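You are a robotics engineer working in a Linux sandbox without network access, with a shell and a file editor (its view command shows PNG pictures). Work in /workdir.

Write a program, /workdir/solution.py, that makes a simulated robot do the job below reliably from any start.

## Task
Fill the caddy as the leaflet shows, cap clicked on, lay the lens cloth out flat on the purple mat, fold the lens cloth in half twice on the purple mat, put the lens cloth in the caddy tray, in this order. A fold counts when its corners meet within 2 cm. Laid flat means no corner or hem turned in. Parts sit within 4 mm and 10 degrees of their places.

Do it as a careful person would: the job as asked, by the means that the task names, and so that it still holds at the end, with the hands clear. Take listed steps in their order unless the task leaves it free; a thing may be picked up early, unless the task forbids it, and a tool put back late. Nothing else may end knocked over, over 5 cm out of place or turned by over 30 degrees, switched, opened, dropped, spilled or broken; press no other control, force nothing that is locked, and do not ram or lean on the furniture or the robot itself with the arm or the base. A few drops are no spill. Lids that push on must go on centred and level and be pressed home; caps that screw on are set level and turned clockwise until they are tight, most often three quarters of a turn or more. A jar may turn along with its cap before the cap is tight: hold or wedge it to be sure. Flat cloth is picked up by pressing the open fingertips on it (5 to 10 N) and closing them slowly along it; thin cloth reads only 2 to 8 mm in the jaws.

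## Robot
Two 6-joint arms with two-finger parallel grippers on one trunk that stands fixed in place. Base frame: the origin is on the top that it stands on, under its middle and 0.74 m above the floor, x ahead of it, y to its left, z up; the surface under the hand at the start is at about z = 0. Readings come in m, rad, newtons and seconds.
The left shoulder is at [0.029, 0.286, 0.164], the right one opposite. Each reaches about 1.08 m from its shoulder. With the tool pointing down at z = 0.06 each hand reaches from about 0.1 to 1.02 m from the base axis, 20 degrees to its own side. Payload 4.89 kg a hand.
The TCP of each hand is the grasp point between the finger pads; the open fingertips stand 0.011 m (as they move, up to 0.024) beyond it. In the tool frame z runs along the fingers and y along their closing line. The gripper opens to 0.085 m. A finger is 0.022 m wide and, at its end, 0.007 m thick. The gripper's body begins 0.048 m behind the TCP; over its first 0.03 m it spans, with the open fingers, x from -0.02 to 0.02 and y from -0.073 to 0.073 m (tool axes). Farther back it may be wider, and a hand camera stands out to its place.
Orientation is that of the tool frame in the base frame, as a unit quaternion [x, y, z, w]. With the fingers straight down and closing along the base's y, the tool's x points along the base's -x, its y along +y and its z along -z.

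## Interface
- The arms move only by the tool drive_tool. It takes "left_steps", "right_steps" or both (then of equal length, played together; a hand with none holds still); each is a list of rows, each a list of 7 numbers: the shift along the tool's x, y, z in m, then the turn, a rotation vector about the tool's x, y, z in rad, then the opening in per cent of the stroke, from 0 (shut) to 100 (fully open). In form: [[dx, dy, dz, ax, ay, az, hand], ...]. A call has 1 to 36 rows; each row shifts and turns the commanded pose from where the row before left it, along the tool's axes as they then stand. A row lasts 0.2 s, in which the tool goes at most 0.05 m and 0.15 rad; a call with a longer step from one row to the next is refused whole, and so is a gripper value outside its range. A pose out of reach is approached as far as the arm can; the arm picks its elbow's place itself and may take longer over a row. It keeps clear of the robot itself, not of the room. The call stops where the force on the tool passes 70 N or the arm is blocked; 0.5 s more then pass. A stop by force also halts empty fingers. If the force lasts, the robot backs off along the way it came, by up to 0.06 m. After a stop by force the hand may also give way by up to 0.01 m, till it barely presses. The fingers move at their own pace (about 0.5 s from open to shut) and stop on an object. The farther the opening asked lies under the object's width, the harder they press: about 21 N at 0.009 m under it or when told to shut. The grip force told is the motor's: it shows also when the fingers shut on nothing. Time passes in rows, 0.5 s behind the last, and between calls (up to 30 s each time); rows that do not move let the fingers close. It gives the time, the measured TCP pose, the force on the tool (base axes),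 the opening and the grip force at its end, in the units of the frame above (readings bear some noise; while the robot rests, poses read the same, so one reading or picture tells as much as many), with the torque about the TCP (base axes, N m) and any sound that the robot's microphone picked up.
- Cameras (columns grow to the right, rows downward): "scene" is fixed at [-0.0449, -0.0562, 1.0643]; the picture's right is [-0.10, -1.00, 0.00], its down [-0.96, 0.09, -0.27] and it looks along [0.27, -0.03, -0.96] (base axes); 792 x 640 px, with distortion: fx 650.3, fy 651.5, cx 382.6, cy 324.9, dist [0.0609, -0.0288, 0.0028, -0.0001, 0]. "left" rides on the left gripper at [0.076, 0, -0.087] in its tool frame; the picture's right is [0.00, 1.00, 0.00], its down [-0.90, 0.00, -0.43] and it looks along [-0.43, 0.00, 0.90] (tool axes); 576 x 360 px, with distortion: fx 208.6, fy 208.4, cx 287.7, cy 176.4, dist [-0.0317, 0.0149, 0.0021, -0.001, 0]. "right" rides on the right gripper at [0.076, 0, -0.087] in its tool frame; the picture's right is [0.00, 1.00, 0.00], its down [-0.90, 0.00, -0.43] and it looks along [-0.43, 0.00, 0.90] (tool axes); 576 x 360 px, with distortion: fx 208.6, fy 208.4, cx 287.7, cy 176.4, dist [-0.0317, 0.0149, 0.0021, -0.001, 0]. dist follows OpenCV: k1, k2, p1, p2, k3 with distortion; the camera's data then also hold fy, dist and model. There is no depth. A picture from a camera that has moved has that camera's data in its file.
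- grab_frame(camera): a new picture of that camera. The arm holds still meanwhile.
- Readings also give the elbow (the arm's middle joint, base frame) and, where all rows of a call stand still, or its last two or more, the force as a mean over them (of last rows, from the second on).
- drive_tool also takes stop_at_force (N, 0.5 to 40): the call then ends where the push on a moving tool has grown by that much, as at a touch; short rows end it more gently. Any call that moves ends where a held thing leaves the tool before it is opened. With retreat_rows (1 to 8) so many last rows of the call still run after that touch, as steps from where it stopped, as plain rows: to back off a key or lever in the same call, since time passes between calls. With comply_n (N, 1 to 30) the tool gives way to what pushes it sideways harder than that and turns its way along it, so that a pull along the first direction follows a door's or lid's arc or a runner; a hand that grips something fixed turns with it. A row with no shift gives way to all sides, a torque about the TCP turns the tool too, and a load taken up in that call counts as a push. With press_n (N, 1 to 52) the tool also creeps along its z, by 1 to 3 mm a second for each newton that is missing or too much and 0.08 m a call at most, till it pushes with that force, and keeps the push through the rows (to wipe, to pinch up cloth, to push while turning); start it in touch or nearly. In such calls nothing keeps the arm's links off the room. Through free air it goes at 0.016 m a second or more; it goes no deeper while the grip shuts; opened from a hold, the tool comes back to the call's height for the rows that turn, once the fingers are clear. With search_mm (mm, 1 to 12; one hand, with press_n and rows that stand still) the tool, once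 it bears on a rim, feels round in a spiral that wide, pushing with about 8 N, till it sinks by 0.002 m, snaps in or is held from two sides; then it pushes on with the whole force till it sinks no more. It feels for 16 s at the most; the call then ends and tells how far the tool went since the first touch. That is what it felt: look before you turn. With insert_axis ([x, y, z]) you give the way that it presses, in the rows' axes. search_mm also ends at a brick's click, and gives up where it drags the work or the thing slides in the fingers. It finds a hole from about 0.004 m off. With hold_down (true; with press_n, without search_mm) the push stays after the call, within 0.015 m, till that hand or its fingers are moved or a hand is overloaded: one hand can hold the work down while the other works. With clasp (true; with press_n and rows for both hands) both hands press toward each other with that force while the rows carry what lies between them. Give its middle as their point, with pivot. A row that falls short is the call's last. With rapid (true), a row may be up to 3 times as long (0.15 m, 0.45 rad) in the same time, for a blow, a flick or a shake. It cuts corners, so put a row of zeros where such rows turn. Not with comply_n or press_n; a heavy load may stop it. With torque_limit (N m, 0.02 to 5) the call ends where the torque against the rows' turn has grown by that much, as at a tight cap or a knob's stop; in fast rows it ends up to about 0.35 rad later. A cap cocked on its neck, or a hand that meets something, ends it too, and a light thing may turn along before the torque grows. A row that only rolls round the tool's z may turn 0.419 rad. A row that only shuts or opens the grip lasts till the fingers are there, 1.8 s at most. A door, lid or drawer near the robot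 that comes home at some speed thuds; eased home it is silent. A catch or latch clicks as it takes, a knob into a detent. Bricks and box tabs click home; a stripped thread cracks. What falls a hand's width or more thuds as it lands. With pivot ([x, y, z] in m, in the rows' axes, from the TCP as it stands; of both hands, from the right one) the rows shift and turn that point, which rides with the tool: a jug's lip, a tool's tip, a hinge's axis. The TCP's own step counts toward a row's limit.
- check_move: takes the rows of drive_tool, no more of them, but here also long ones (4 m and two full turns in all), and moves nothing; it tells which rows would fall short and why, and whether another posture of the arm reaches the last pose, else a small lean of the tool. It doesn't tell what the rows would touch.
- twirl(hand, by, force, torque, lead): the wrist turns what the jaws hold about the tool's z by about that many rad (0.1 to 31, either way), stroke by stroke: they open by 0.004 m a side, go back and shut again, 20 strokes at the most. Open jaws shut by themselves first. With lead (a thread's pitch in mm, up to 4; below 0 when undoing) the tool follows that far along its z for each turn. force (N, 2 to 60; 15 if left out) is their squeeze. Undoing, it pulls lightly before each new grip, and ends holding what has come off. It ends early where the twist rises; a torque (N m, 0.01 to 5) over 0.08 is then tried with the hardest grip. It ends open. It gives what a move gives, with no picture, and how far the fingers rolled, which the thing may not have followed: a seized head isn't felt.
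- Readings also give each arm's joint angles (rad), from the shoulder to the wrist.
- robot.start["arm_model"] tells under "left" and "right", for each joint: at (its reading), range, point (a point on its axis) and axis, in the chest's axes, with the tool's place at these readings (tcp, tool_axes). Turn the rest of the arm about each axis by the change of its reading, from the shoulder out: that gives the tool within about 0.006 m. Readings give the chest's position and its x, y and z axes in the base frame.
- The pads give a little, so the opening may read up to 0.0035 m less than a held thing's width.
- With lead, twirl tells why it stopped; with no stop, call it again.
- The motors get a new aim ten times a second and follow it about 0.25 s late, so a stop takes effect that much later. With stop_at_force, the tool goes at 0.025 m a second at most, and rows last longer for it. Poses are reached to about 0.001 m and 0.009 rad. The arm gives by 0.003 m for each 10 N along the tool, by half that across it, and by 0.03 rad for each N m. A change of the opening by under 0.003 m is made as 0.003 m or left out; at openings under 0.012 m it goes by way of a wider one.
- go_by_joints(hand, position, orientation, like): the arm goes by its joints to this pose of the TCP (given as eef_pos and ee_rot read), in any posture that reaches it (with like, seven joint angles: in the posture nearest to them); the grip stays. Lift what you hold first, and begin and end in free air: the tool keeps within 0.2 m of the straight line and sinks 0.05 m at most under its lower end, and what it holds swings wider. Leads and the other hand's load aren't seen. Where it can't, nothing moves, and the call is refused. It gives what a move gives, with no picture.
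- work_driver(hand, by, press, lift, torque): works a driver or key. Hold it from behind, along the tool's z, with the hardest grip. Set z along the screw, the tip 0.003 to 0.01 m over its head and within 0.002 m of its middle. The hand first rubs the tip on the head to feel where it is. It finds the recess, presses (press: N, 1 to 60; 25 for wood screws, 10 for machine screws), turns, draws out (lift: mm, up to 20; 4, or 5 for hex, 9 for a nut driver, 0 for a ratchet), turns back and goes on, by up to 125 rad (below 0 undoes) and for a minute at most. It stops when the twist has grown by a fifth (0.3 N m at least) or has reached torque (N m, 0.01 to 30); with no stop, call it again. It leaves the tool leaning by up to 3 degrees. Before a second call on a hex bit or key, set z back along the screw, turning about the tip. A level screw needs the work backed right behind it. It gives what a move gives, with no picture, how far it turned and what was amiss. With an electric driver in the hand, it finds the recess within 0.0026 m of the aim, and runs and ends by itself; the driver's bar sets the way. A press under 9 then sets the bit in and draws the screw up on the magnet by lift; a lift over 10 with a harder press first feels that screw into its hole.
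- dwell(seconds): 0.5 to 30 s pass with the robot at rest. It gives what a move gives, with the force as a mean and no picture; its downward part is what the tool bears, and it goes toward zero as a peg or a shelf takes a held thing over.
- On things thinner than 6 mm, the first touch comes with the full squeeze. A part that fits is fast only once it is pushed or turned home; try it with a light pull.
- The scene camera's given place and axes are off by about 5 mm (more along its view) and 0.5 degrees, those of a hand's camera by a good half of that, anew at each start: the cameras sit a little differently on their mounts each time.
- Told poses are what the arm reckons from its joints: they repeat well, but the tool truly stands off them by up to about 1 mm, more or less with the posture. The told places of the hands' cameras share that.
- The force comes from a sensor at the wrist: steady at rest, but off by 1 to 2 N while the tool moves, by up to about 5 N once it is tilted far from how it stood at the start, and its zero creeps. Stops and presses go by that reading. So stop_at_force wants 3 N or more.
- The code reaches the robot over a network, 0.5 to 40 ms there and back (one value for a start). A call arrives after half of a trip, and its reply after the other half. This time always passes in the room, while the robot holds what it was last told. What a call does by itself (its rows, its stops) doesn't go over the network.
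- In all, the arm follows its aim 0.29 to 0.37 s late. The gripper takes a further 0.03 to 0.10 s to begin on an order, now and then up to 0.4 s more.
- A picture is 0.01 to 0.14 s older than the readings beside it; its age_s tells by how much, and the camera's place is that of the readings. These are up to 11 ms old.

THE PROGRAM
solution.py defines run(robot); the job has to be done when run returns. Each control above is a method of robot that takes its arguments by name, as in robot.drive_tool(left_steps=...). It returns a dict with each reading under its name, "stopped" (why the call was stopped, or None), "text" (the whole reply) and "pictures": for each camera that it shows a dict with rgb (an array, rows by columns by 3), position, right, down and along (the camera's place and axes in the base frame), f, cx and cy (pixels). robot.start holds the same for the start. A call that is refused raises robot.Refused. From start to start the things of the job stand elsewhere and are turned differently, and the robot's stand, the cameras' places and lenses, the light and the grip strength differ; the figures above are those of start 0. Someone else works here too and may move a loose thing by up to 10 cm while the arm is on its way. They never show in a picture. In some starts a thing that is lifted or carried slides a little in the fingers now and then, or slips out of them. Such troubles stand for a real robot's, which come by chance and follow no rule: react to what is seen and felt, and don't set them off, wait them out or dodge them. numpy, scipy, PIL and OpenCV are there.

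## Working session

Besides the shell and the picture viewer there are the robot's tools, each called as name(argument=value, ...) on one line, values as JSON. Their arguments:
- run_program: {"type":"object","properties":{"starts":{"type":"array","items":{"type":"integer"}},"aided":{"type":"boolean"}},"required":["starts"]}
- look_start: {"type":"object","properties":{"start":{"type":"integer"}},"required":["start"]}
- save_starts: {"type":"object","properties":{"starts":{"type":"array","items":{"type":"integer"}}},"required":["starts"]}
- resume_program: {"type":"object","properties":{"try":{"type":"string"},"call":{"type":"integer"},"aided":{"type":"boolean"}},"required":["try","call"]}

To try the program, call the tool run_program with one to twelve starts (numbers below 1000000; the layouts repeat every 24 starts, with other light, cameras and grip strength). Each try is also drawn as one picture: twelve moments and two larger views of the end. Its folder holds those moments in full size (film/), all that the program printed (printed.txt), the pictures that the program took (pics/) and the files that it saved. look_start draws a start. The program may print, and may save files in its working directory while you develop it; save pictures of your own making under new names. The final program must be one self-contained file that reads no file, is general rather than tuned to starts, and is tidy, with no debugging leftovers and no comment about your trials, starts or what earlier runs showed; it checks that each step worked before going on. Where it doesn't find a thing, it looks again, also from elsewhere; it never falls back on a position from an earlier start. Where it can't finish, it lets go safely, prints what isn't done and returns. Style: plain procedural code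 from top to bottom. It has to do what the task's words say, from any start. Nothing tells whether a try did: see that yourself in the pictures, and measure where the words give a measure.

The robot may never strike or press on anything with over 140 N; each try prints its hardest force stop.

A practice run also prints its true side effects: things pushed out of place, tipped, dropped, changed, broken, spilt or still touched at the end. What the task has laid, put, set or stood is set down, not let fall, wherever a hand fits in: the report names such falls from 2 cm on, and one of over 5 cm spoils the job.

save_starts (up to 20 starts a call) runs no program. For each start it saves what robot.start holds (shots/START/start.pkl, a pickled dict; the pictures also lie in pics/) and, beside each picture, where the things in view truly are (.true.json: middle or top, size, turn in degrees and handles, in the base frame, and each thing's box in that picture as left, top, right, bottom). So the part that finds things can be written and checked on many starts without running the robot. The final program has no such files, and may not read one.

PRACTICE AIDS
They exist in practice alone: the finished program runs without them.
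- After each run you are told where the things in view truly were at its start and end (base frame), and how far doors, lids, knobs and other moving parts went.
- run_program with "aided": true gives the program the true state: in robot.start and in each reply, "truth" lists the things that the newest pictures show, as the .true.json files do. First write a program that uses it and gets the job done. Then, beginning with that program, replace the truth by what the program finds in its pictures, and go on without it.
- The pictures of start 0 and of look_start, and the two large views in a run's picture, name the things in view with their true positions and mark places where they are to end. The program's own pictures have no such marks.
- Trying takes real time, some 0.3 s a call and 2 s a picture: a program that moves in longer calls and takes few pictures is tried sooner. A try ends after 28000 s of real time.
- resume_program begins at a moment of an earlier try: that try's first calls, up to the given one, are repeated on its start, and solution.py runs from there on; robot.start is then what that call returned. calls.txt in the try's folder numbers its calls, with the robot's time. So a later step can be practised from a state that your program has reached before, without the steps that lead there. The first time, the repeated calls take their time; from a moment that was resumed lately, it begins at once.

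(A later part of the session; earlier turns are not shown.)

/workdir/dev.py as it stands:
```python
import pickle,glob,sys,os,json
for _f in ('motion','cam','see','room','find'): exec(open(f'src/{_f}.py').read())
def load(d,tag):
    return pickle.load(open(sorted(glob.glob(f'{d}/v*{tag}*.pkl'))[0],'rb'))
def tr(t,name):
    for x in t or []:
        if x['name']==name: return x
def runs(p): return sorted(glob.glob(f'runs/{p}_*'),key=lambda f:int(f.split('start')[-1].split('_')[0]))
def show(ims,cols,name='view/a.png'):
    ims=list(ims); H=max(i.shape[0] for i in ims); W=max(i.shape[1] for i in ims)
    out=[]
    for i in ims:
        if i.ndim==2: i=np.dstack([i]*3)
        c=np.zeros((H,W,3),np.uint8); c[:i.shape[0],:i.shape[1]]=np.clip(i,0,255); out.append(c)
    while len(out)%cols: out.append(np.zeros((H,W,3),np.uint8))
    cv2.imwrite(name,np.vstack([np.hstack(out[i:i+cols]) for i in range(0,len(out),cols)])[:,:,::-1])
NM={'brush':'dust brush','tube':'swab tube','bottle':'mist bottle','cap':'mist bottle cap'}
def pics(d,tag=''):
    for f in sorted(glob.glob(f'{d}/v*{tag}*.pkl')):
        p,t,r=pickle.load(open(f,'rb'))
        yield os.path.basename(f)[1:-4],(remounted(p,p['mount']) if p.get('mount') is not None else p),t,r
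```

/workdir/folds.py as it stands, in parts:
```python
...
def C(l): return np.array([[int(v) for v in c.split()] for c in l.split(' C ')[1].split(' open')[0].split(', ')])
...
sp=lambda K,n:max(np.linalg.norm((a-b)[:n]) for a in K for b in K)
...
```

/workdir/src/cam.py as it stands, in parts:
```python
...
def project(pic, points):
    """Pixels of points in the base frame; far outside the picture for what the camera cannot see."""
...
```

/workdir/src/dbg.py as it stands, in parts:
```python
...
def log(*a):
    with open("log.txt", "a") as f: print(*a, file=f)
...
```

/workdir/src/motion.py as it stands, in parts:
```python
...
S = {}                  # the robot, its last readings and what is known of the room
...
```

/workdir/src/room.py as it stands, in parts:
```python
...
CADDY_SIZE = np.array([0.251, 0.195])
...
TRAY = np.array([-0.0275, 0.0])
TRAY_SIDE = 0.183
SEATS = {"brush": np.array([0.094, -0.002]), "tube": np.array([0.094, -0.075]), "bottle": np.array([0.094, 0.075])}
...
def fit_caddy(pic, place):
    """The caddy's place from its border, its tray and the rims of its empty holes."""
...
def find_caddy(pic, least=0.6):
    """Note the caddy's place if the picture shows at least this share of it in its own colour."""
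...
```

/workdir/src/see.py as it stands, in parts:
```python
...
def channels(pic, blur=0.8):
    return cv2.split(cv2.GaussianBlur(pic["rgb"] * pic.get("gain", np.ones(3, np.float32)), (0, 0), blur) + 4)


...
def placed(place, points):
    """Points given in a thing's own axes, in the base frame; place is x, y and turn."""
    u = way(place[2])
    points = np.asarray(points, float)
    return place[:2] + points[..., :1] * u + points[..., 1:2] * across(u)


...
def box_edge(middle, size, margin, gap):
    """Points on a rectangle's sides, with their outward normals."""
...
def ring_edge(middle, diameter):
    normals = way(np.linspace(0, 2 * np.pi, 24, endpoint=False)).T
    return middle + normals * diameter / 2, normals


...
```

run_program(starts=[75,77,78,80,81,82,83,84,85,86,87,89], aided=true)

```text
start 75: the program ran to its end; ended at 994 s after 482 calls; force stops 0; side effects: none; picture: runs/051_start75/film.png
truly, at the start (base frame, m): dust brush middle [0.438, 0.175, 0.007], turned -121.0 degrees; swab tube middle [0.224, 0.145, 0.036], turned 155.0 degrees; mist bottle middle [0.3, 0.14, 0.05], turned 97.0 degrees; mist bottle cap middle [0.162, 0.276, 0.013], turned -120.0 degrees; lens cloth middle [0.086, 0.16, 0.017], its own corners [[0.177, 0.115, 0.001], [0.164, 0.2, 0.015], [0.027, 0.153, 0.001], [0.049, 0.06, 0.001]], 26% lying open; purple mat top [0.38, -0.09, 0.002], turned -90.0 degrees; caddy tray top [0.322, -0.382, 0.004], turned -90.0 degrees; leaflet middle [0.645, -0.45, 0.133], turned -90.0 degrees; cleaning caddy middle [0.35, -0.382, 0.01], turned -90.0 degrees; thumb nut middle [0.485, 0.39, 0.009], turned -90.0 degrees; top pad middle [0.42, 0.365, 0.006], turned -90.0 degrees; thumb nut middle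 [0.485, 0.442, 0.009], turned -90.0 degrees; thumb nut middle [0.485, 0.494, 0.009], turned -90.0 degrees
truly, at the end (base frame, m): dust brush middle [0.446, -0.387, 0.022], turned -90.0 degrees; swab tube middle [0.444, -0.458, 0.04], turned 112.0 degrees; mist bottle middle [0.446, -0.309, 0.054], turned 37.0 degrees; mist bottle cap middle [0.446, -0.309, 0.094], turned 165.0 degrees; lens cloth middle [0.326, -0.405, 0.009], its own corners [[0.391, -0.347, 0.005], [0.387, -0.34, 0.011], [0.394, -0.338, 0.008], [0.391, -0.341, 0.007]], 25% lying open; purple mat top [0.38, -0.09, 0.002], turned -90.0 degrees; caddy tray top [0.323, -0.383, 0.004], turned -91.0 degrees; cleaning caddy middle [0.351, -0.383, 0.01], turned -91.0 degrees; leaflet middle [0.645, -0.45, 0.133], turned -90.0 degrees
DONE 994

start 77: the program ran to its end; ended at 670 s after 330 calls; force stops 0; side effects: none; picture: runs/051_start77/film.png
truly, at the start (base frame, m): dust brush middle [0.311, 0.162, 0.008], turned 91.0 degrees; swab tube middle [0.373, 0.241, 0.036], turned 28.0 degrees; mist bottle middle [0.139, 0.137, 0.05], turned 118.0 degrees; mist bottle cap middle [0.219, 0.161, 0.013], turned 87.0 degrees; lens cloth middle [-0.007, 0.251, 0.017], its own corners [[0.071, 0.194, 0.012], [0.081, 0.267, 0.008], [-0.08, 0.273, 0.001], [-0.062, 0.154, 0.001]], 25% lying open; purple mat top [0.33, -0.04, 0.002], turned -90.0 degrees; caddy tray top [0.272, -0.332, 0.004], turned -90.0 degrees; leaflet middle [0.594, -0.406, 0.133], turned -90.0 degrees; thumb nut middle [0.435, 0.44, 0.009], turned -90.0 degrees; top pad middle [0.37, 0.415, 0.006], turned -90.0 degrees; thumb nut middle [0.435, 0.492, 0.009], turned -90.0 degrees; cleaning caddy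 middle [0.3, -0.332, 0.01], turned -90.0 degrees; thumb nut middle [0.435, 0.544, 0.009], turned -90.0 degrees; pressure plate middle [0.245, 0.43, 0.02], turned -90.0 degrees; new screen middle [0.37, 0.558, 0.01], turned -90.0 degrees; leaflet middle [0.587, 0.63, 0.133], turned -90.0 degrees
truly, at the end (base frame, m): dust brush middle [0.395, -0.333, 0.022], turned -90.0 degrees; swab tube middle [0.394, -0.406, 0.04], turned -32.0 degrees; mist bottle middle [0.395, -0.257, 0.054], turned 44.0 degrees; mist bottle cap middle [0.395, -0.257, 0.094], turned 27.0 degrees; lens cloth middle [0.273, -0.347, 0.012], its own corners [[0.338, -0.284, 0.02], [0.337, -0.279, 0.022], [0.335, -0.289, 0.024], [0.33, -0.291, 0.005]], 26% lying open; purple mat top [0.33, -0.04, 0.002], turned -90.0 degrees; caddy tray top [0.272, -0.332, 0.004], turned -90.0 degrees; cleaning caddy middle [0.3, -0.332, 0.01], turned -90.0 degrees; leaflet middle [0.594, -0.406, 0.133], turned -90.0 degrees
DONE 670

start 78: the program ran to its end; ended at 558 s after 275 calls; force stops 0; side effects: none; picture: runs/051_start78/film.png
truly, at the start (base frame, m): dust brush middle [0.539, 0.212, 0.007], turned -102.0 degrees; swab tube middle [0.483, 0.207, 0.036], turned -60.0 degrees; mist bottle middle [0.309, 0.202, 0.05], turned 23.0 degrees; mist bottle cap middle [0.393, 0.299, 0.013], turned -31.0 degrees; lens cloth middle [-0.072, 0.27, -0.01], its own corners [[0.031, 0.206, 0.001], [0.033, 0.289, 0.017], [-0.089, 0.296, -0.059], [-0.085, 0.285, -0.116]], 25% lying open; purple mat top [0.33, -0.04, 0.002], turned -90.0 degrees; caddy tray top [0.272, -0.332, 0.004], turned -90.0 degrees; leaflet middle [0.596, -0.41, 0.133], turned -92.0 degrees; cleaning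 caddy middle [0.3, -0.332, 0.01], turned -90.0 degrees; thumb nut middle [0.435, 0.44, 0.009], turned -90.0 degrees; top pad middle [0.37, 0.415, 0.006], turned -90.0 degrees; thumb nut middle [0.435, 0.492, 0.009], turned -90.0 degrees
truly, at the end (base frame, m): dust brush middle [0.395, -0.333, 0.022], turned -90.0 degrees; swab tube middle [0.395, -0.407, 0.04], turned -105.0 degrees; mist bottle middle [0.395, -0.258, 0.054], turned -37.0 degrees; mist bottle cap middle [0.395, -0.258, 0.094], turned -98.0 degrees; lens cloth middle [0.273, -0.343, 0.01], its own corners [[0.34, -0.273, 0.006], [0.335, -0.287, 0.005], [0.336, -0.277, 0.012], [0.333, -0.273, 0.008]], 25% lying open; purple mat top [0.33, -0.04, 0.002], turned -90.0 degrees; caddy tray top [0.272, -0.332, 0.004], turned -90.0 degrees; cleaning caddy middle [0.3, -0.332, 0.01], turned -90.0 degrees; leaflet middle [0.596, -0.41, 0.133], turned -92.0 degrees
DONE 558

start 80: the program ran to its end; ended at 494 s after 244 calls; force stops 0; side effects: none; picture: runs/051_start80/film.png
truly, at the start (base frame, m): dust brush middle [0.219, 0.277, 0.007], turned -157.0 degrees; swab tube middle [0.55, 0.202, 0.036], turned 57.0 degrees; mist bottle middle [0.41, 0.315, 0.05], turned 62.0 degrees; mist bottle cap middle [0.568, 0.134, 0.013], turned 86.0 degrees; lens cloth middle [0.047, 0.223, 0.016], its own corners [[0.146, 0.215, 0.012], [0.112, 0.288, 0.007], [-0.013, 0.198, 0.001], [0.048, 0.111, 0.001]], 27% lying open; purple mat top [0.38, 0.01, 0.002], turned -90.0 degrees; caddy tray top [0.322, -0.282, 0.004], turned -90.0 degrees; leaflet middle [0.635, -0.342, 0.133], turned -92.0 degrees; thumb nut middle [0.485, 0.49, 0.009], turned -90.0 degrees; top pad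 middle [0.42, 0.465, 0.006], turned -90.0 degrees; cleaning caddy middle [0.35, -0.282, 0.01], turned -90.0 degrees; thumb nut middle [0.485, 0.542, 0.009], turned -90.0 degrees; thumb nut middle [0.485, 0.594, 0.009], turned -90.0 degrees; pressure plate middle [0.295, 0.48, 0.02], turned -90.0 degrees
truly, at the end (base frame, m): dust brush middle [0.445, -0.282, 0.022], turned -90.0 degrees; swab tube middle [0.444, -0.356, 0.04], turned 11.0 degrees; mist bottle middle [0.444, -0.208, 0.054], turned 2.0 degrees; mist bottle cap middle [0.444, -0.208, 0.094], turned 55.0 degrees; lens cloth middle [0.321, -0.294, 0.012], its own corners [[0.386, -0.237, 0.005], [0.387, -0.229, 0.012], [0.388, -0.226, 0.005], [0.382, -0.232, 0.006]], 25% lying open; purple mat top [0.38, 0.01, 0.002], turned -90.0 degrees; caddy tray top [0.322, -0.282, 0.004], turned -90.0 degrees; cleaning caddy middle [0.35, -0.282, 0.01], turned -90.0 degrees; leaflet middle [0.635, -0.342, 0.133], turned -92.0 degrees
DONE 494

start 81: the program ran to its end; ended at 666 s after 334 calls; force stops 0; side effects: none; picture: runs/051_start81/film.png
truly, at the start (base frame, m): dust brush middle [0.32, 0.191, 0.007], turned -134.0 degrees; swab tube middle [0.441, 0.166, 0.036], turned 24.0 degrees; mist bottle middle [0.535, 0.232, 0.05], turned -176.0 degrees; purple mat top [0.33, -0.04, 0.002], turned -90.0 degrees; caddy tray top [0.272, -0.332, 0.004], turned -90.0 degrees; leaflet middle [0.595, -0.387, 0.133], turned -92.0 degrees; thumb nut middle [0.435, 0.44, 0.009], turned -90.0 degrees; top pad middle [0.37, 0.415, 0.006], turned -90.0 degrees; cleaning caddy middle [0.3, -0.332, 0.01], turned -90.0 degrees; thumb nut middle [0.435, 0.492, 0.009], turned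 -90.0 degrees
truly, at the end (base frame, m): dust brush middle [0.394, -0.332, 0.022], turned -90.0 degrees; swab tube middle [0.394, -0.407, 0.04], turned -21.0 degrees; mist bottle middle [0.395, -0.257, 0.054], turned 139.0 degrees; mist bottle cap middle [0.395, -0.257, 0.094], turned -99.0 degrees; lens cloth middle [0.271, -0.336, 0.009], its own corners [[0.332, -0.266, 0.006], [0.334, -0.279, 0.006], [0.334, -0.276, 0.019], [0.331, -0.274, 0.019]], 26% lying open; purple mat top [0.33, -0.04, 0.002], turned -90.0 degrees; caddy tray top [0.272, -0.332, 0.004], turned -90.0 degrees; cleaning caddy middle [0.3, -0.332, 0.01], turned -90.0 degrees; leaflet middle [0.595, -0.387, 0.133], turned -92.0 degrees
DONE 666

start 82: the program ran to its end; ended at 1059 s after 518 calls; force stops 0; side effects: none; picture: runs/051_start82/film.png
truly, at the start (base frame, m): dust brush middle [0.615, 0.185, 0.007], turned 131.0 degrees; swab tube middle [0.32, 0.305, 0.036], turned 143.0 degrees; mist bottle middle [0.422, 0.206, 0.05], turned 79.0 degrees; mist bottle cap middle [0.176, 0.265, 0.013], turned -167.0 degrees; lens cloth middle [0.047, 0.225, 0.019], its own corners [[0.138, 0.199, 0.004], [0.121, 0.267, 0.007], [-0.015, 0.2, 0.001], [0.035, 0.121, 0.001]], 24% lying open; purple mat top [0.38, 0.01, 0.002], turned -90.0 degrees; caddy tray top [0.322, -0.282, 0.004], turned -90.0 degrees; thumb nut middle [0.485, 0.49, 0.009], turned -90.0 degrees; leaflet middle [0.635, -0.341, 0.133], turned -92.0 degrees; thumb nut middle [0.485, 0.542, 0.009], turned -90.0 degrees; top pad middle [0.42, 0.465, 0.006], turned -90.0 degrees; leaflet middle [0.636, 0.68, 0.133], turned -90.0 degrees; thumb nut middle [0.485, 0.594, 0.009], turned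 -90.0 degrees; cleaning caddy middle [0.35, -0.282, 0.01], turned -90.0 degrees; thumb nut middle [0.485, 0.646, 0.009], turned -90.0 degrees; new screen middle [0.42, 0.608, 0.01], turned -90.0 degrees
truly, at the end (base frame, m): dust brush middle [0.452, -0.282, 0.022], turned -91.0 degrees; swab tube middle [0.452, -0.354, 0.04], turned 82.0 degrees; mist bottle middle [0.455, -0.204, 0.054], turned 33.0 degrees; mist bottle cap middle [0.455, -0.204, 0.094], turned 118.0 degrees; lens cloth middle [0.329, 0.0, 0.012], its own corners [[0.394, -0.089, 0.012], [0.413, 0.049, 0.006], [0.369, 0.123, 0.003], [0.329, 0.099, 0.013]], 39% lying open; purple mat top [0.38, 0.01, 0.002], turned -90.0 degrees; caddy tray top [0.331, -0.276, 0.004], turned -91.0 degrees; top pad middle [0.42, 0.465, 0.006], turned -90.0 degrees; thumb nut middle [0.485, 0.49, 0.009], turned -90.0 degrees; thumb nut middle [0.485, 0.542, 0.009], turned -90.0 degrees; pressure plate middle [0.295, 0.48, 0.02], turned -90.0 degrees; thumb nut middle [0.485, 0.594, 0.009], turned -90.0 degrees; new screen middle [0.42, 0.608, 0.01], turned -90.0 degrees; thumb nut middle [0.485, 0.646, 0.009], turned -90.0 degrees; leaflet middle [0.636, 0.68, 0.133], turned -90.0 degrees; press base middle [0.3, 0.68, 0.035], turned -90.0 degrees
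TROUBLE

start 83: the program ran to its end; ended at 146 s after 106 calls; force stops 0; side effects: none; picture: runs/051_start83/film.png
truly, at the start (base frame, m): dust brush middle [0.457, 0.355, 0.007], turned 176.0 degrees; swab tube middle [0.519, 0.26, 0.036], turned 152.0 degrees; mist bottle middle [0.195, 0.179, 0.05], turned 149.0 degrees; mist bottle cap middle [0.273, 0.329, 0.013], turned 88.0 degrees; lens cloth middle [0.026, 0.221, 0.019], its own corners [[0.116, 0.212, 0.012], [0.082, 0.288, 0.013], [-0.025, 0.19, 0.002], [0.034, 0.11, 0.001]], 23% lying open; purple mat top [0.38, 0.01, 0.002], turned -90.0 degrees; caddy tray top [0.322, -0.282, 0.004], turned -90.0 degrees; leaflet middle [0.633, -0.324, 0.133], turned -95.0 degrees; cleaning caddy middle [0.35, -0.282, 0.01], turned -90.0 degrees; top pad middle [0.42, 0.465, 0.006], turned -90.0 degrees; thumb nut middle [0.485, 0.49, 0.009], turned -90.0 degrees; thumb nut middle [0.485, 0.542, 0.009], turned -90.0 degrees; pressure plate middle [0.295, 0.48, 0.02], turned -90.0 degrees
truly, at the end (base frame, m): dust brush middle [0.434, -0.286, 0.027], turned -90.0 degrees; swab tube middle [0.519, 0.26, 0.036], turned 152.0 degrees; mist bottle middle [0.195, 0.179, 0.05], turned 149.0 degrees; mist bottle cap middle [0.273, 0.329, 0.013], turned 88.0 degrees; lens cloth middle [0.33, -0.033, 0.018], its own corners [[0.366, -0.109, 0.04], [0.386, -0.039, 0.003], [0.327, 0.114, 0.007], [0.41, 0.02, 0.007]], 28% lying open; purple mat top [0.38, 0.01, 0.002], turned -90.0 degrees; caddy tray top [0.322, -0.282, 0.004], turned -90.0 degrees; cleaning caddy middle [0.35, -0.282, 0.01], turned -90.0 degrees; leaflet middle [0.633, -0.324, 0.133], turned -95.0 degrees
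TROUBLE the brush was not found

start 84: the program ran to its end; ended at 499 s after 254 calls; force stops 0; side effects: none; picture: runs/051_start84/film.png
truly, at the start (base frame, m): dust brush middle [0.33, 0.215, 0.007], turned -163.0 degrees; swab tube middle [0.353, 0.292, 0.036], turned -127.0 degrees; mist bottle middle [0.603, 0.243, 0.05], turned 133.0 degrees; mist bottle cap middle [0.247, 0.24, 0.013], turned 25.0 degrees; lens cloth middle [0.089, 0.232, 0.018], its own corners [[0.174, 0.18, 0.001], [0.178, 0.26, 0.011], [0.015, 0.239, 0.001], [0.046, 0.127, 0.001]], 27% lying open; purple mat top [0.38, 0.01, 0.002], turned -90.0 degrees; caddy tray top [0.322, -0.282, 0.004], turned -90.0 degrees; leaflet middle [0.632, -0.279, 0.133], turned -96.0 degrees; thumb nut middle [0.485, 0.49, 0.009], turned -90.0 degrees; cleaning caddy middle [0.35, -0.282, 0.01], turned -90.0 degrees; top pad middle [0.42, 0.465, 0.006], turned -90.0 degrees; thumb nut middle [0.485, 0.542, 0.009], turned -90.0 degrees; leaflet middle [0.637, 0.68, 0.133], turned -90.0 degrees; thumb nut middle [0.485, 0.594, 0.009], turned -90.0 degrees; thumb nut middle [0.485, 0.646, 0.009], turned -90.0 degrees
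truly, at the end (base frame, m): dust brush middle [0.443, -0.282, 0.022], turned -90.0 degrees; swab tube middle [0.445, -0.357, 0.04], turned 173.0 degrees; mist bottle middle [0.444, -0.207, 0.054], turned 88.0 degrees; mist bottle cap middle [0.444, -0.207, 0.094], turned -34.0 degrees; lens cloth middle [0.324, -0.297, 0.01], its own corners [[0.388, -0.23, 0.017], [0.381, -0.239, 0.005], [0.388, -0.231, 0.005], [0.392, -0.229, 0.005]], 25% lying open; purple mat top [0.38, 0.01, 0.002], turned -90.0 degrees; caddy tray top [0.322, -0.282, 0.004], turned -90.0 degrees; cleaning caddy middle [0.35, -0.282, 0.01], turned -90.0 degrees; leaflet middle [0.632, -0.279, 0.133], turned -96.0 degrees
DONE 498

start 85: the program ran to its end; ended at 541 s after 270 calls; force stops 0; side effects: none; picture: runs/051_start85/film.png
truly, at the start (base frame, m): dust brush middle [0.601, 0.299, 0.007], turned 33.0 degrees; swab tube middle [0.399, 0.284, 0.036], turned 16.0 degrees; mist bottle middle [0.251, 0.243, 0.05], turned 100.0 degrees; mist bottle cap middle [0.323, 0.232, 0.013], turned 168.0 degrees; lens cloth middle [0.09, 0.184, 0.017], its own corners [[0.184, 0.16, 0.006], [0.163, 0.239, 0.011], [0.002, 0.163, 0.001], [0.094, 0.082, 0.001]], 26% lying open; purple mat top [0.38, 0.01, 0.002], turned -90.0 degrees; caddy tray top [0.322, -0.282, 0.004], turned -90.0 degrees; leaflet middle [0.637, 0.68, 0.133], turned -90.0 degrees; thumb nut middle [0.485, 0.49, 0.009], turned -90.0 degrees; thumb nut middle [0.485, 0.542, 0.009], turned -90.0 degrees; thumb nut middle [0.485, 0.594, 0.009], turned -90.0 degrees; leaflet middle [0.645, -0.35, 0.133], turned -90.0 degrees; thumb nut middle [0.485, 0.646, 0.009], turned -90.0 degrees; top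 pad middle [0.42, 0.465, 0.006], turned -90.0 degrees; new screen middle [0.42, 0.608, 0.01], turned -90.0 degrees; cleaning caddy middle [0.35, -0.282, 0.01], turned -90.0 degrees
truly, at the end (base frame, m): dust brush middle [0.445, -0.283, 0.022], turned -90.0 degrees; swab tube middle [0.444, -0.356, 0.04], turned -44.0 degrees; mist bottle middle [0.444, -0.206, 0.054], turned 43.0 degrees; mist bottle cap middle [0.444, -0.206, 0.094], turned 100.0 degrees; lens cloth middle [0.324, -0.285, 0.009], its own corners [[0.389, -0.218, 0.007], [0.382, -0.252, 0.007], [0.386, -0.216, 0.009], [0.389, -0.218, 0.008]], 26% lying open; purple mat top [0.38, 0.01, 0.002], turned -90.0 degrees; caddy tray top [0.322, -0.282, 0.004], turned -90.0 degrees; cleaning caddy middle [0.35, -0.282, 0.01], turned -90.0 degrees; leaflet middle [0.645, -0.35, 0.133], turned -90.0 degrees
DONE 541

start 86: the program ran to its end; ended at 546 s after 280 calls; force stops 0; side effects: none; picture: runs/051_start86/film.png
truly, at the start (base frame, m): dust brush middle [0.596, 0.21, 0.007], turned -48.0 degrees; swab tube middle [0.493, 0.319, 0.036], turned -45.0 degrees; mist bottle middle [0.253, 0.234, 0.05], turned 33.0 degrees; mist bottle cap middle [0.133, 0.2, 0.013], turned -106.0 degrees; lens cloth middle [0.111, 0.238, 0.02], its own corners [[0.222, 0.218, 0.026], [0.196, 0.265, 0.008], [0.026, 0.241, 0.001], [0.078, 0.131, 0.001]], 27% lying open; purple mat top [0.38, 0.01, 0.002], turned -90.0 degrees; caddy tray top [0.322, -0.282, 0.004], turned -90.0 degrees; leaflet middle [0.65, -0.339, 0.133], turned -90.0 degrees; cleaning caddy middle [0.35, -0.282, 0.01], turned -90.0 degrees; thumb nut middle [0.485, 0.49, 0.009], turned -90.0 degrees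; thumb nut middle [0.485, 0.542, 0.009], turned -90.0 degrees; leaflet middle [0.637, 0.68, 0.133], turned -90.0 degrees; top pad middle [0.42, 0.465, 0.006], turned -90.0 degrees; thumb nut middle [0.485, 0.594, 0.009], turned -90.0 degrees; thumb nut middle [0.485, 0.646, 0.009], turned -90.0 degrees
truly, at the end (base frame, m): dust brush middle [0.444, -0.284, 0.022], turned -90.0 degrees; swab tube middle [0.444, -0.356, 0.04], turned -90.0 degrees; mist bottle middle [0.444, -0.206, 0.054], turned -27.0 degrees; mist bottle cap middle [0.444, -0.206, 0.094], turned 134.0 degrees; lens cloth middle [0.324, -0.297, 0.009], its own corners [[0.39, -0.228, 0.005], [0.383, -0.225, 0.007], [0.385, -0.227, 0.008], [0.388, -0.241, 0.005]], 26% lying open; purple mat top [0.38, 0.01, 0.002], turned -90.0 degrees; caddy tray top [0.322, -0.282, 0.004], turned -90.0 degrees; cleaning caddy middle [0.35, -0.282, 0.01], turned -90.0 degrees; leaflet middle [0.65, -0.339, 0.133], turned -90.0 degrees
DONE 546

start 87: the program ran to its end; ended at 1081 s after 524 calls; force stops 0; side effects: none; picture: runs/051_start87/film.png
truly, at the start (base frame, m): dust brush middle [0.338, 0.159, 0.007], turned 53.0 degrees; swab tube middle [0.27, 0.143, 0.036], turned -68.0 degrees; mist bottle middle [0.238, 0.249, 0.05], turned 18.0 degrees; mist bottle cap middle [0.534, 0.135, 0.013], turned -153.0 degrees; lens cloth middle [0.079, 0.145, 0.017], its own corners [[0.166, 0.117, 0.013], [0.152, 0.199, 0.012], [0.021, 0.116, 0.001], [0.094, 0.041, 0.001]], 26% lying open; purple mat top [0.38, -0.09, 0.002], turned -90.0 degrees; caddy tray top [0.322, -0.382, 0.004], turned -90.0 degrees; leaflet middle [0.64, -0.435, 0.133], turned -92.0 degrees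; cleaning caddy middle [0.35, -0.382, 0.01], turned -90.0 degrees; thumb nut middle [0.485, 0.39, 0.009], turned -90.0 degrees; top pad middle [0.42, 0.365, 0.006], turned -90.0 degrees
truly, at the end (base frame, m): dust brush middle [0.443, -0.389, 0.022], turned -92.0 degrees; swab tube middle [0.441, -0.462, 0.04], turned -124.0 degrees; mist bottle middle [0.446, -0.313, 0.054], turned -41.0 degrees; mist bottle cap middle [0.446, -0.313, 0.094], turned 164.0 degrees; lens cloth middle [0.322, -0.389, 0.009], its own corners [[0.39, -0.337, 0.005], [0.375, -0.33, 0.021], [0.39, -0.322, 0.007], [0.392, -0.327, 0.006]], 27% lying open; purple mat top [0.38, -0.09, 0.002], turned -90.0 degrees; caddy tray top [0.322, -0.384, 0.004], turned -92.0 degrees; cleaning caddy middle [0.35, -0.385, 0.01], turned -92.0 degrees; leaflet middle [0.64, -0.435, 0.133], turned -92.0 degrees
DONE 1082

start 89: the program ran to its end; ended at 558 s after 279 calls; force stops 0; side effects: none; picture: runs/051_start89/film.png
truly, at the start (base frame, m): dust brush middle [0.565, 0.151, 0.007], turned -51.0 degrees; swab tube middle [0.405, 0.281, 0.036], turned -73.0 degrees; mist bottle middle [0.174, 0.226, 0.05], turned 38.0 degrees; mist bottle cap middle [0.44, 0.205, 0.013], turned 45.0 degrees; lens cloth middle [0.029, 0.215, 0.017], its own corners [[0.114, 0.168, 0.001], [0.117, 0.242, 0.011], [-0.047, 0.228, 0.001], [-0.005, 0.111, 0.001]], 27% lying open; purple mat top [0.33, -0.04, 0.002], turned -90.0 degrees; caddy tray top [0.272, -0.332, 0.004], turned -90.0 degrees; leaflet middle [0.595, -0.4, 0.133], turned -90.0 degrees; cleaning caddy middle [0.3, -0.332, 0.01], turned -90.0 degrees; thumb nut middle [0.435, 0.44, 0.009], turned -90.0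 degrees; top pad middle [0.37, 0.415, 0.006], turned -90.0 degrees; thumb nut middle [0.435, 0.492, 0.009], turned -90.0 degrees; leaflet middle [0.587, 0.63, 0.133], turned -90.0 degrees; thumb nut middle [0.435, 0.544, 0.009], turned -90.0 degrees
truly, at the end (base frame, m): dust brush middle [0.396, -0.334, 0.022], turned -89.0 degrees; swab tube middle [0.396, -0.407, 0.04], turned -133.0 degrees; mist bottle middle [0.395, -0.258, 0.054], turned -41.0 degrees; mist bottle cap middle [0.395, -0.258, 0.094], turned -11.0 degrees; lens cloth middle [0.277, -0.348, 0.01], its own corners [[0.345, -0.28, 0.005], [0.34, -0.294, 0.007], [0.336, -0.279, 0.013], [0.343, -0.28, 0.009]], 26% lying open; purple mat top [0.33, -0.04, 0.002], turned -90.0 degrees; caddy tray top [0.273, -0.334, 0.004], turned -90.0 degrees; cleaning caddy middle [0.301, -0.333, 0.01], turned -90.0 degrees; leaflet middle [0.595, -0.4, 0.133], turned -90.0 degrees
DONE 558
```

```bash
cd /workdir; python3 st.py 051; cat > folds2.py <<'E'
# per attempt: corner offsets rel. L+ when fresh, after neatening, in tray
import sys,glob,numpy as np
from folds import C,sp
for p in sys.argv[1].split(','):
  for d in sorted(glob.glob(f'runs/{p}_*'),key=lambda f:int(f.split('start')[-1].split('_')[0])):
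    idx=None; row=''
    for l in open(d+'/log.txt'):
        if l.startswith('[strip]') and ' C ' in l:
            if row: print(row); row=''
            K=C(l); o=np.argsort(K[:,1]); idx=[*o[2:][np.argsort(K[o[2:],0])],*o[:2][np.argsort(K[o[:2],0])][::-1]]; z1=K[idx,2]
        for tag in ('fresh','quarter','tray'):
            if l.startswith('['+tag+']') and idx is not None:
                K=C(l)[idx]
                if not row: row='%s %s %s z%s'%(p,d.split('start')[-1],l.split()[1],' '.join('%2d'%z for z in z1))
                row+=' |%s '%tag[0]+' '.join('%3d'%v for v in (K-K[1])[[0,2,3],:2].ravel())+' <%2.0f>'%sp(K,2)
    if row: print(row)
E
python3 folds2.py 051
```

```text
75: cap@137 .30 | .37 | .48 | .58 | .87 v' .95 ^' 1.00 < .99 ^' .98 v' .99 FOLD@406 s(0.,0.) s(5.,5.) s(7.5,8.) .49 FOLD@490 .24 TRAY .25 <13.5> .25 .31 | .43 | .79 v' .85 ^' .89 v' .87 ^' .91 v' .87 | .97 v' .98 ^' .99 FOLD@817 s(0.,0.) s(6.,7.) s(6.5,8.) .49 FOLD@897 .25 TRAY .25 <10.3> TRAY <9.5> end@994
77: cap@118 .30 | .32 | .55 | .84 v' .95 > .97 < 1.00 FOLD@340 .50 .34 | .93 v' .99 > .98 ^' 1.00 FOLD@502 s(0.,0.) s(9.,6.) .49 FOLD@558 .25 TRAY .25 <14.3> TRAY <13.9> end@670
78: cap@119 .27 | .53 | .86 < .94 v 1.00 ^' 1.01 | .96 v' 1.00 FOLD@364 s(0.,0.) s(6.5,7.) s(8.,6.5) .50 FOLD@444 .24 TRAY .24 <12.1> TRAY <14.9> end@558
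80: cap@117 .26 | .52 | .89 > .97 ^' .99 < .99 FOLD@314 s(0.,0.) s(6.5,6.5) s(7.,8.) .49 FOLD@396 .23 TRAY .24 <8.0> TRAY <11.2> end@494
81: cap@113 .25 | .33 | .31 | .41 | .79 v' .91 ^' .93 v' .99 < 1.00 ^' .99 v 1.00 | .94 v' 1.00 FOLD@478 s(-12.,0.) s(8.5,5.5) .49 FOLD@551 .25 TRAY .25 <14.1> TRAY <13.2> end@666
82: cap@196 .32 | .41 | .54 | .73 | .82 ^ .87 v' .97 < .99 ^ .98 v' .99 ^' 1.01 FOLD@509 s(0.,0.) s(5.5,4.) s(8.,8.) .49 FOLD@587 .24 TRAY .25 <11.4> .25 .32 | .41 | .44 | .88 v' .98 > 1.00 ^' 1.00 FOLD@869 s(0.,0.) s(4.,0.) s(7.5,3.5) s(8.5,8.) .49 FOLD@971 .24 TRAY .24 <13.0> .24 .37 TROUBLE end@1059
83: TROUBLE the brush was not found end@146
84: cap@119 .32 | .37 | .41 | .93 ^' .99 > 1.00 FOLD@323 s(0.,0.) s(6.,7.5) s(8.5,8.5) .49 FOLD@403 .25 TRAY .24 <12.2> TRAY <14.9> end@498
85: cap@162 .23 | .57 | .81 v' .82 ^' .93 v' .92 ^' 1.00 FOLD@366 s(0.,0.) s(7.5,5.5) s(7.5,7.5) .49 FOLD@447 .24 TRAY .24 <39.5> TRAY <36.2> end@541
86: cap@117 .24 | .36 | .40 | .56 | .95 < 1.00 | .97 v' 1.00 FOLD@390 s(0.,0.) s(7.,7.) .49 FOLD@452 .24 TRAY .24 <18.2> TRAY <16.8> end@546
87: cap@169 .31 | .36 | .66 | .82 v' .91 ^' .98 v' .99 FOLD@397 s(0.,0.) s(3.,7.5) s(7.,8.5) .48 FOLD@474 .28 .28 .28 | .40 | .68 | .77 <' .86 > .87 < .87 > .98 v' 1.00 < .98 > .99 < .98 < .97 > .98 v' 1.00 | .89 v' .90 ^' .98 v .99 < 1.00 FOLD@915 s(0.,0.) s(7.,7.) .49 FOLD@978 .24 TRAY .25 <16.6> TRAY <17.3> end@1082
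89: cap@138 .28 | .50 | .78 v' .86 ^' .96 v' .96 ^' .98 v' .97 ^' 1.00 v' 1.01 FOLD@382 s(0.,-12.4) s(6.,10.5) .50 FOLD@445 .23 TRAY .24 <16.6> TRAY <15.5> end@558
051 75 #264 z 6  7  3 11 |f -11   0 -13   0 -11 -10 <15> |q  -8  -2 -12   2 -10  -9 <13>
051 75 #451 z 5  3  3  5 |f  -8  -4  -5  -6  -5 -11 <12> |q  -8  -4  -4  -3  -5  -9 <10> |t  -7  -2  -3  -3  -3  -9 < 9>
051 77 #295 z 7  3  8  9 |f  -6  -4   4 -10  -5 -14 <15> |q  -3  -7   2  -7  -6 -13 <14> |t  -2 -10   1  -5  -7 -12 <14>
051 78 #240 z 7  3  3 13 |f   2   0   8  -1   4 -11 <12> |q   3  -1   8  -1   5 -11 <12> |t   3  -4   7   0   2 -14 <15>
051 80 #213 z 7  3 15 15 |f   0   2  -1  -9  -6  -3 <11> |q   1  -4   0  -8  -5  -4 < 8> |t  -1  -3  -2 -11  -6  -6 <11>
051 81 #299 z12 15  4  6 |f  -3   6   0  14   0   1 <14> |q  -3   6  -2  14   0   1 <14> |t  -3   2  -2  10   0  -3 <13>
051 82 #310 z10 10  7 11 |f   5  -2  -2  -2  -3  -5 < 9> |q  -3   8  -9   7 -10   3 <11>
051 82 #487 z15  9  3 15 |f -10   1  -5   1  -9  -4 <10> |q -13  -1  -6   3  -9  -2 <13>
051 84 #223 z11  3  6  7 |f  -7  -2  -4  -1 -11  -7 <13> |q  -7  -2  -4  -1 -10  -7 <12> |t  -4  -1  -4  -2 -11 -10 <15>
051 85 #239 z 5  3  4 11 |f  -4   3  -1   0 -11 -37 <41> |q  -4   2   0   0 -10 -37 <39> |t  -3   2   0   0  -7 -34 <36>
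051 86 #249 z 5  3  5 11 |f   1  -2  10  -7   7 -23 <24> |q   3  -5   8  -4   3 -18 <18> |t   2  -2   7  -3   5 -16 <17>
051 87 #244 z 8  5  9 10 |f -10  -6 -69  34 -88  39 <96>
051 87 #493 z13  3  3  6 |f -16  -8   2  -4  -2 -11 <18> |q -14  -9   2  -5  -1 -14 <17> |t -15  -8   2  -5   0 -15 <17>
051 89 #244 z 7  3  9  9 |f -10   0   3  -1  -2 -13 <15> |q  -8   1   3  -1  -1 -14 <17> |t  -7   1   2   0  -3 -14 <16>
```

```bash
cd /workdir; cut -c1-220 runs/051_start83/log.txt | head -50
```

```text
caddy [ 0.3482 -0.2851 -0.0069] 0.97 1.00
[surveyed] #18 t=26/35 r 261 109 250 h1.7 w85.1  
part brush survey err [ 1.9 -4.3] close err along -1.1 across -2.7 yaw -1.0
clearance 0.015 cloth 0.00
[shut] #24 t=34/45 r 466 352 28 h-0.1 w13.1  
part brush survey err [-1.4 -1.6] close err along -1.3 across -1.7 yaw 1.0
caddy [ 0.3395 -0.2849 -0.0037] 0.93 0.62
slide [-0.01051532  0.          3.14159265]
  #28 t=41 STOP stopped in row 4 (right hand): the held thing left the tool; the commanded pose is now the measured one ['heard: thud']
part brush [0.45558578 0.35239609 3.05369986] None
  check: right hand would fall short: row 3 (row 3: joint 3 at its end (1 is at the shoulder); short by 0.024 m and 0.489 rad; no clear posture reaches the las
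[pinch] #70 t=94/143 r 92 216 46 h-0.9 w3.2  
  check: right hand would fall short: row 3 (row 3: joint 3 at its end (1 is at the shoulder); short by 0.024 m and 0.489 rad; no clear posture reaches the las
TROUBLE the brush was not found
[end] #106 t=146/235 r 380 -42 250 h-1.6 w85.1  
```

```bash
cd /workdir; tail -24 runs/051_start85/log.txt | cut -c1-200; for s in 75 82; do grep -h -A4 "^\[quarter" runs/051_start$s/log.txt | grep -v "^\[view\|area" | cut -c1-150; done
```

```text
[hang] #233 t=451/806 l 416 171 169 h-3.1 w3.2 | r 303 170 171 h-0.0 w2.6  C 415 163 19, 407 162 27, 415 182 26, 418 181 20 open 0.09 top 163
[laid] #234 t=455/824 l 416 1 33 h-3.1 w3.5 | r 304 2 32 h0.0 w2.9  C 417 124 3, 408 87 5, 413 125 6, 418 124 5 open 0.24 top 26
[view] #239 t=463/842 l 458 391 301 h-1.6 w85.1 | r 369 11 360 h0.0 w85.1  C 418 123 3, 408 86 5, 415 126 6, 419 123 5 open 0.25 top 23
   area 0.245 lacks [137, 199, 144, 136, 194, 139] blunt [3, 2, 4, 2]
[fresh] #239 t=463/842 l 458 391 301 h-1.6 w85.1 | r 369 11 360 h0.0 w85.1  C 418 123 3, 408 86 5, 415 126 6, 419 123 5 open 0.25 top 23
FRESH 40.6
spans [132. 136. 132. 134.]
[gripped] #246 t=478/863 r 344 1 47 h-0.0 w1.9  C 418 125 5, 408 87 6, 415 129 8, 419 125 7 open 0.23 top 41
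[released] #250 t=486/888 r 343 -44 140 h-0.0 w40.0  C 412 74 4, 402 37 5, 408 76 6, 412 74 5 open 0.26 top 23
[view] #252 t=493/895 l 460 393 300 h-1.6 w84.8 | r 371 9 360 h-0.0 w85.1  C 412 74 4, 402 37 5, 408 76 6, 412 74 5 open 0.26 top 23
   area 0.248 lacks [135, 196, 139, 136, 192, 138] blunt [4, 4, 3, 4]
[quarter] #252 t=493/895 l 460 393 300 h-1.6 w84.8 | r 371 9 360 h-0.0 w85.1  C 412 74 4, 402 37 5, 408 76 6, 412 74 5 open 0.26 top 23
SPREAD 39.5
spans [134. 136. 133. 132.]
inset None
inset None
caddy [ 0.3503 -0.2811 -0.0014] 0.85 1.00
[gripped] #264 t=527/946 r 341 -50 47 h-0.0 w3.2  C 412 74 3, 402 37 5, 409 77 6, 412 74 5 open 0.24 top 41
[released] #268 t=539/1009 r 322 -338 140 h-0.0 w40.0  C 389 -218 7, 382 -252 7, 386 -216 9, 389 -218 8 open 0.26 top 24
caddy [ 0.3495 -0.2803  0.0016] 0.39 1.00
[tray] #270 t=541/1013 r 380 -281 200 h0.0 w85.1  C 389 -218 7, 382 -252 7, 386 -216 9, 389 -218 8 open 0.26 top 24
SPREAD 36.2
spans [136. 138. 134. 134.]
[end] #270 t=541/1013 r 380 -281 200 h0.0 w85.1  C 389 -218 7, 382 -252 7, 386 -216 9, 389 -218 8 open 0.26 top 24
[quarter] #277 t=542/1068 l 458 289 302 h-1.6 w85.1 | r 370 -91 359 h-0.0 w85.1  C 416 -45 3, 414 -34 3, 426 -36 6, 418 -38 8 open 0.27 top 22
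SPREAD 13.5
spans [138. 136. 135. 141.]
--
[quarter] #464 t=942/1844 l 460 290 304 h-1.6 w85.1 | r 369 -92 359 h0.0 w85.1  C 423 -43 3, 420 -38 9, 428 -34 5, 424 -37 4 open 0.26 top 22
SPREAD 10.3
spans [136. 135. 135. 136.]
inset 0.008500000000000008
inset 0.0040000000000000036
[quarter] #323 t=632/1232 l 462 391 298 h-1.6 w85.2 | r 372 11 360 h-0.0 w85.2  C 419 56 5, 416 64 6, 410 63 4, 409 59 3 open 0.26 top 27
SPREAD 11.4
spans [137. 135. 131. 141.]
--
[quarter] #500 t=1016/2073 l 461 391 298 h-1.6 w85.2 | r 371 11 359 h-0.0 w85.2  C 406 59 29, 410 58 3, 413 63 5, 419 60 16 open 0.25 top 29
SPREAD 13.0
spans [128. 132. 133. 141.]
```

```bash
cd /workdir; cat > /tmp/g.py <<'E'
exec(open('dev.py').read())
ims=[]
P=list(pics('runs/051_start83'))
print([n for n,*_ in P][:16])
for n,p,t,r in P[9:13]: ims.append(p['rgb'])
show(ims,2)
E
python3 /tmp/g.py
```

```text
['001_right_run', '002_right_run', '003_right_run', '004_right_run', '005_right_run', '006_right_survey', '007_right_survey', '008_right_survey', '009_right_hover_over', '010_right_view_caddy', '011_right_hover_over', '012_right_survey', '013_right_survey', '014_right_survey', '015_right_survey', '016_right_survey']
```

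View /workdir/view/a.png

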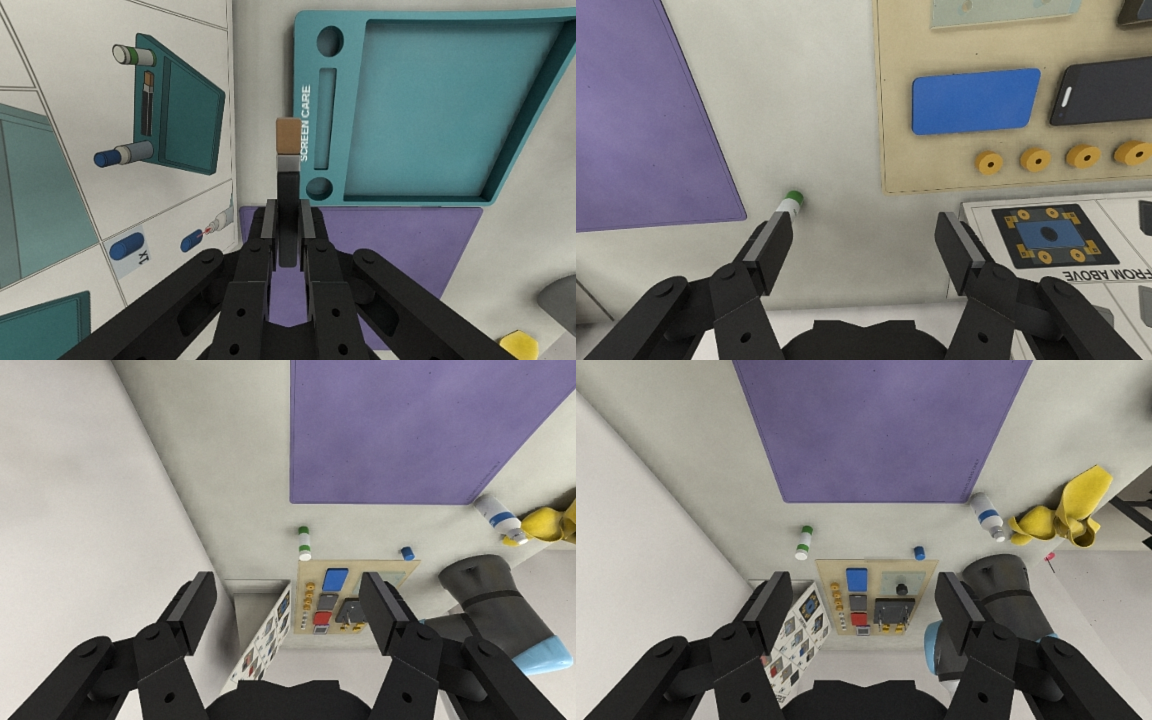

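```bash
cd /workdir; grep -h "^caddy" runs/03[789]_*/log.txt runs/051_*/log.txt | awk '{print $NF}' | sort | uniq -c | head -30 | tr '\n' ';'; cat > /tmp/g.py <<'E'
exec(open('dev.py').read())
def log(*a): print(*a)
P=list(pics('runs/051_start83'))
n,p,t,r=P[9]
S['done']=[]
_f=fit_place
def fit_place(pic,place,edges,reaches):
    o=_f(pic,place,edges,reaches); print(place,o); return o
find_caddy(p,0.25)
print(fit_caddy(p,np.array([0.3482,-0.2851,-0.0069])))
E
python3 /tmp/g.py
```

```text
      1 0.62;      1 0.70;      1 0.72;      1 0.75;      2 0.76;      1 0.77;      2 0.78;      3 0.79;      6 0.80;      2 0.81;      3 0.82;      2 0.83;      5 0.84;      3 0.86;      2 0.87;      4 0.88;      2 0.89;      5 0.91;      1 0.92;      3 0.93;      3 0.94;      4 0.95;      4 0.96;      6 0.97;     15 0.98;     42 0.99;    364 1.00;[ 3.47796258e-01 -2.85280665e-01  5.55111512e-16] (array([ 0.34135905, -0.28489312, -0.00415713]), 0.5901639344262295)
[ 0.34135905 -0.28489312 -0.00415713] (array([ 0.33947409, -0.28489036, -0.00369823]), 0.6153846153846154)
caddy [ 0.3395 -0.2849 -0.0037] 0.93 0.62
[ 0.3482 -0.2851 -0.0069] (array([ 0.34645727, -0.28491585, -0.00302895]), 0.5972222222222222)
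[ 0.34645727 -0.28491585 -0.00302895] (array([ 0.34615646, -0.28491808, -0.00263818]), 0.7039473684210527)
(array([ 0.34615646, -0.28491808, -0.00263818]), 0.7039473684210527)
```

```bash
cd /workdir; cat > /tmp/g.py <<'E'
exec(open('dev.py').read())
def log(*a): pass
for d in runs('051')+runs('039'):
    st=sorted(glob.glob(d+'/state_*.pkl'),key=lambda f:int(f.split('_')[-1][:-4]))
    s=pickle.load(open(st[0],'rb'))
    P=list(pics(d,'run'))
    m=tr(P[0][2],'purple mat'); m=m.get('centre') or m.get('top')
    print(d[5:], 'mat err',np.round(1000*(s['mat'][:2]-m[:2]),1),'turn %.1f'%(1000*s['mat'][2]),'size',np.round(1000*s['mat'][3:],1),'mount',np.round(1000*s['mount']['right'],1))
E
python3 /tmp/g.py
```

```text
051_start75 mat err [-0.5 -1. ] turn 2.5 size [335.5 359.4] mount [-0.1  0.3 -1.1 -3.4 -5.3  3.5]
051_start77 mat err [0.4 0.6] turn -1.3 size [335.  359.2] mount [ 0.9  1.3 -0.1 -4.6 -1.5  0.1]
051_start78 mat err [ 0.1 -0.7] turn 0.4 size [336.3 360.6] mount [ 1.7 -0.2 -2.2 -3.3 -1.5 -2.1]
051_start80 mat err [0.1 0.1] turn -4.0 size [334.4 358.8] mount [ 1.3 -1.3 -2.5 -4.6 -2.4  5.2]
051_start81 mat err [-0.8 -0.3] turn 0.4 size [335.3 358.7] mount [ -0.1  -3.3  -8.7 -10.7  -0.2  -6.2]
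051_start82 mat err [ 0.8 -0.2] turn 0.7 size [335.8 360. ] mount [3.6 1.9 2.4 1.6 5.4 2. ]
051_start83 mat err [-0.1 -1.7] turn -7.4 size [336.8 360.7] mount [-1.6 -3.1 -2.9 -7.9  4.3  3.6]
051_start84 mat err [-1.4 -0. ] turn 2.0 size [334.3 358. ] mount [ 1.3 -0.7  1.6 -5.5  4.2 -6.9]
051_start85 mat err [-0.4  0.6] turn 1.7 size [334.8 358.2] mount [ 1.5  1.4  1.9 -0.4  2.9  2.7]
051_start86 mat err [-0.2  0.5] turn -1.8 size [334.6 359.4] mount [ 1.9  0.4  0.7 -2.  -1.6  1.8]
051_start87 mat err [ 0.8 -0.3] turn -3.8 size [334.1 358.1] mount [  0.8  -1.8  -1.4 -10.1  -3.    1.9]
051_start89 mat err [ 0.8 -0.9] turn 5.7 size [336.3 360.4] mount [ 4.3 -0.1 -1.  -4.8  1.5 -3.8]
039_start56 mat err [-1.   0.5] turn 1.2 size [334.7 358.3] mount [ 5.6  2.   1.2 -6.2 -2.3 -1.5]
039_start57 mat err [0.6 0.6] turn 2.3 size [335.2 358.8] mount [ 0.8  0.5  0.5 -8.1  0.2 -0.8]
039_start61 mat err [ 0.1 -0.4] turn 2.4 size [336.3 359.5] mount [ 2.1 -1.3  4.9 -0.   1.2 -2.5]
039_start68 mat err [-0.9 -0.8] turn -8.4 size [334.  358.8] mount [-2.9 -4.1  1.6 -6.2 -1.1  7.9]
039_start69 mat err [-1.  -0.7] turn -3.4 size [336.4 360. ] mount [ -1.2  -2.8  -3.  -11.6  -2.6   4.5]
039_start70 mat err [0.7 0.3] turn -0.9 size [335.  358.8] mount [ 3.7  0.2 -1.8 -2.2 -1.  -0.1]
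039_start71 mat err [-0.2  0.4] turn -1.8 size [333.7 357.6] mount [ 0.3 -2.1  3.9 -9.5 -2.3 -3.4]
039_start72 mat err [ 0.3 -1. ] turn -6.7 size [333.8 357.8] mount [-0.3 -1.7  0.2 -9.2  7.2  0.8]
039_start74 mat err [-0.1  1.1] turn -0.3 size [334.8 358.7] mount [-0.7  1.4  5.3  1.8 -3.1 -3.7]
039_start76 mat err [-1.3 -0.1] turn 2.1 size [335.1 358.5] mount [ 2.6 -0.4  0.8 -4.5  1.5  1.1]
039_start79 mat err [-0.2 -0.4] turn -0.2 size [334.5 358.5] mount [ 2.2  0.3  3.1 -2.4 -1.7 -1.3]
039_start88 mat err [-0.2 -0.3] turn -1.1 size [334.7 358.9] mount [ 2.9 -2.3 -2.6 -0.5 -6.1 -1.3]
```

```bash
cd /workdir; cat > /tmp/g.py <<'E'
exec(open('dev.py').read())
P=list(pics('runs/051_start83'))
n,p,t,r=P[9]
im=cv2.resize(p['rgb'],None,fx=3,fy=3,interpolation=cv2.INTER_CUBIC).copy()
for place,col in ((np.array([0.35,-0.282,0]),(255,0,0)),(np.array([0.3395,-0.2849,-0.0037]),(0,0,255))):
    for pts in (box_edge(np.zeros(2),CADDY_SIZE,0.0,0.008)[0],box_edge(TRAY,np.full(2,TRAY_SIDE),0.0,0.008)[0],ring_edge(SEATS['tube'],0.0232)[0]):
        for uv in project(p,np.c_[placed(place,pts),np.full(len(pts),0.02)]): cv2.circle(im,tuple(int(v) for v in (uv+0.5)*3),2,col,-1)
rr,g,b=channels(p,0.6)
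show([im[:720,600:],cv2.resize(128+2*(g-rr),None,fx=3,fy=3)[:720,600:]],1)
print(r['right_eef_pos'],p['position'],p.get('age_s'))
E
python3 /tmp/g.py
```

```text
[0.4804, -0.2499, 0.15] [ 0.48248271 -0.33086991  0.23825562] 0.028
```

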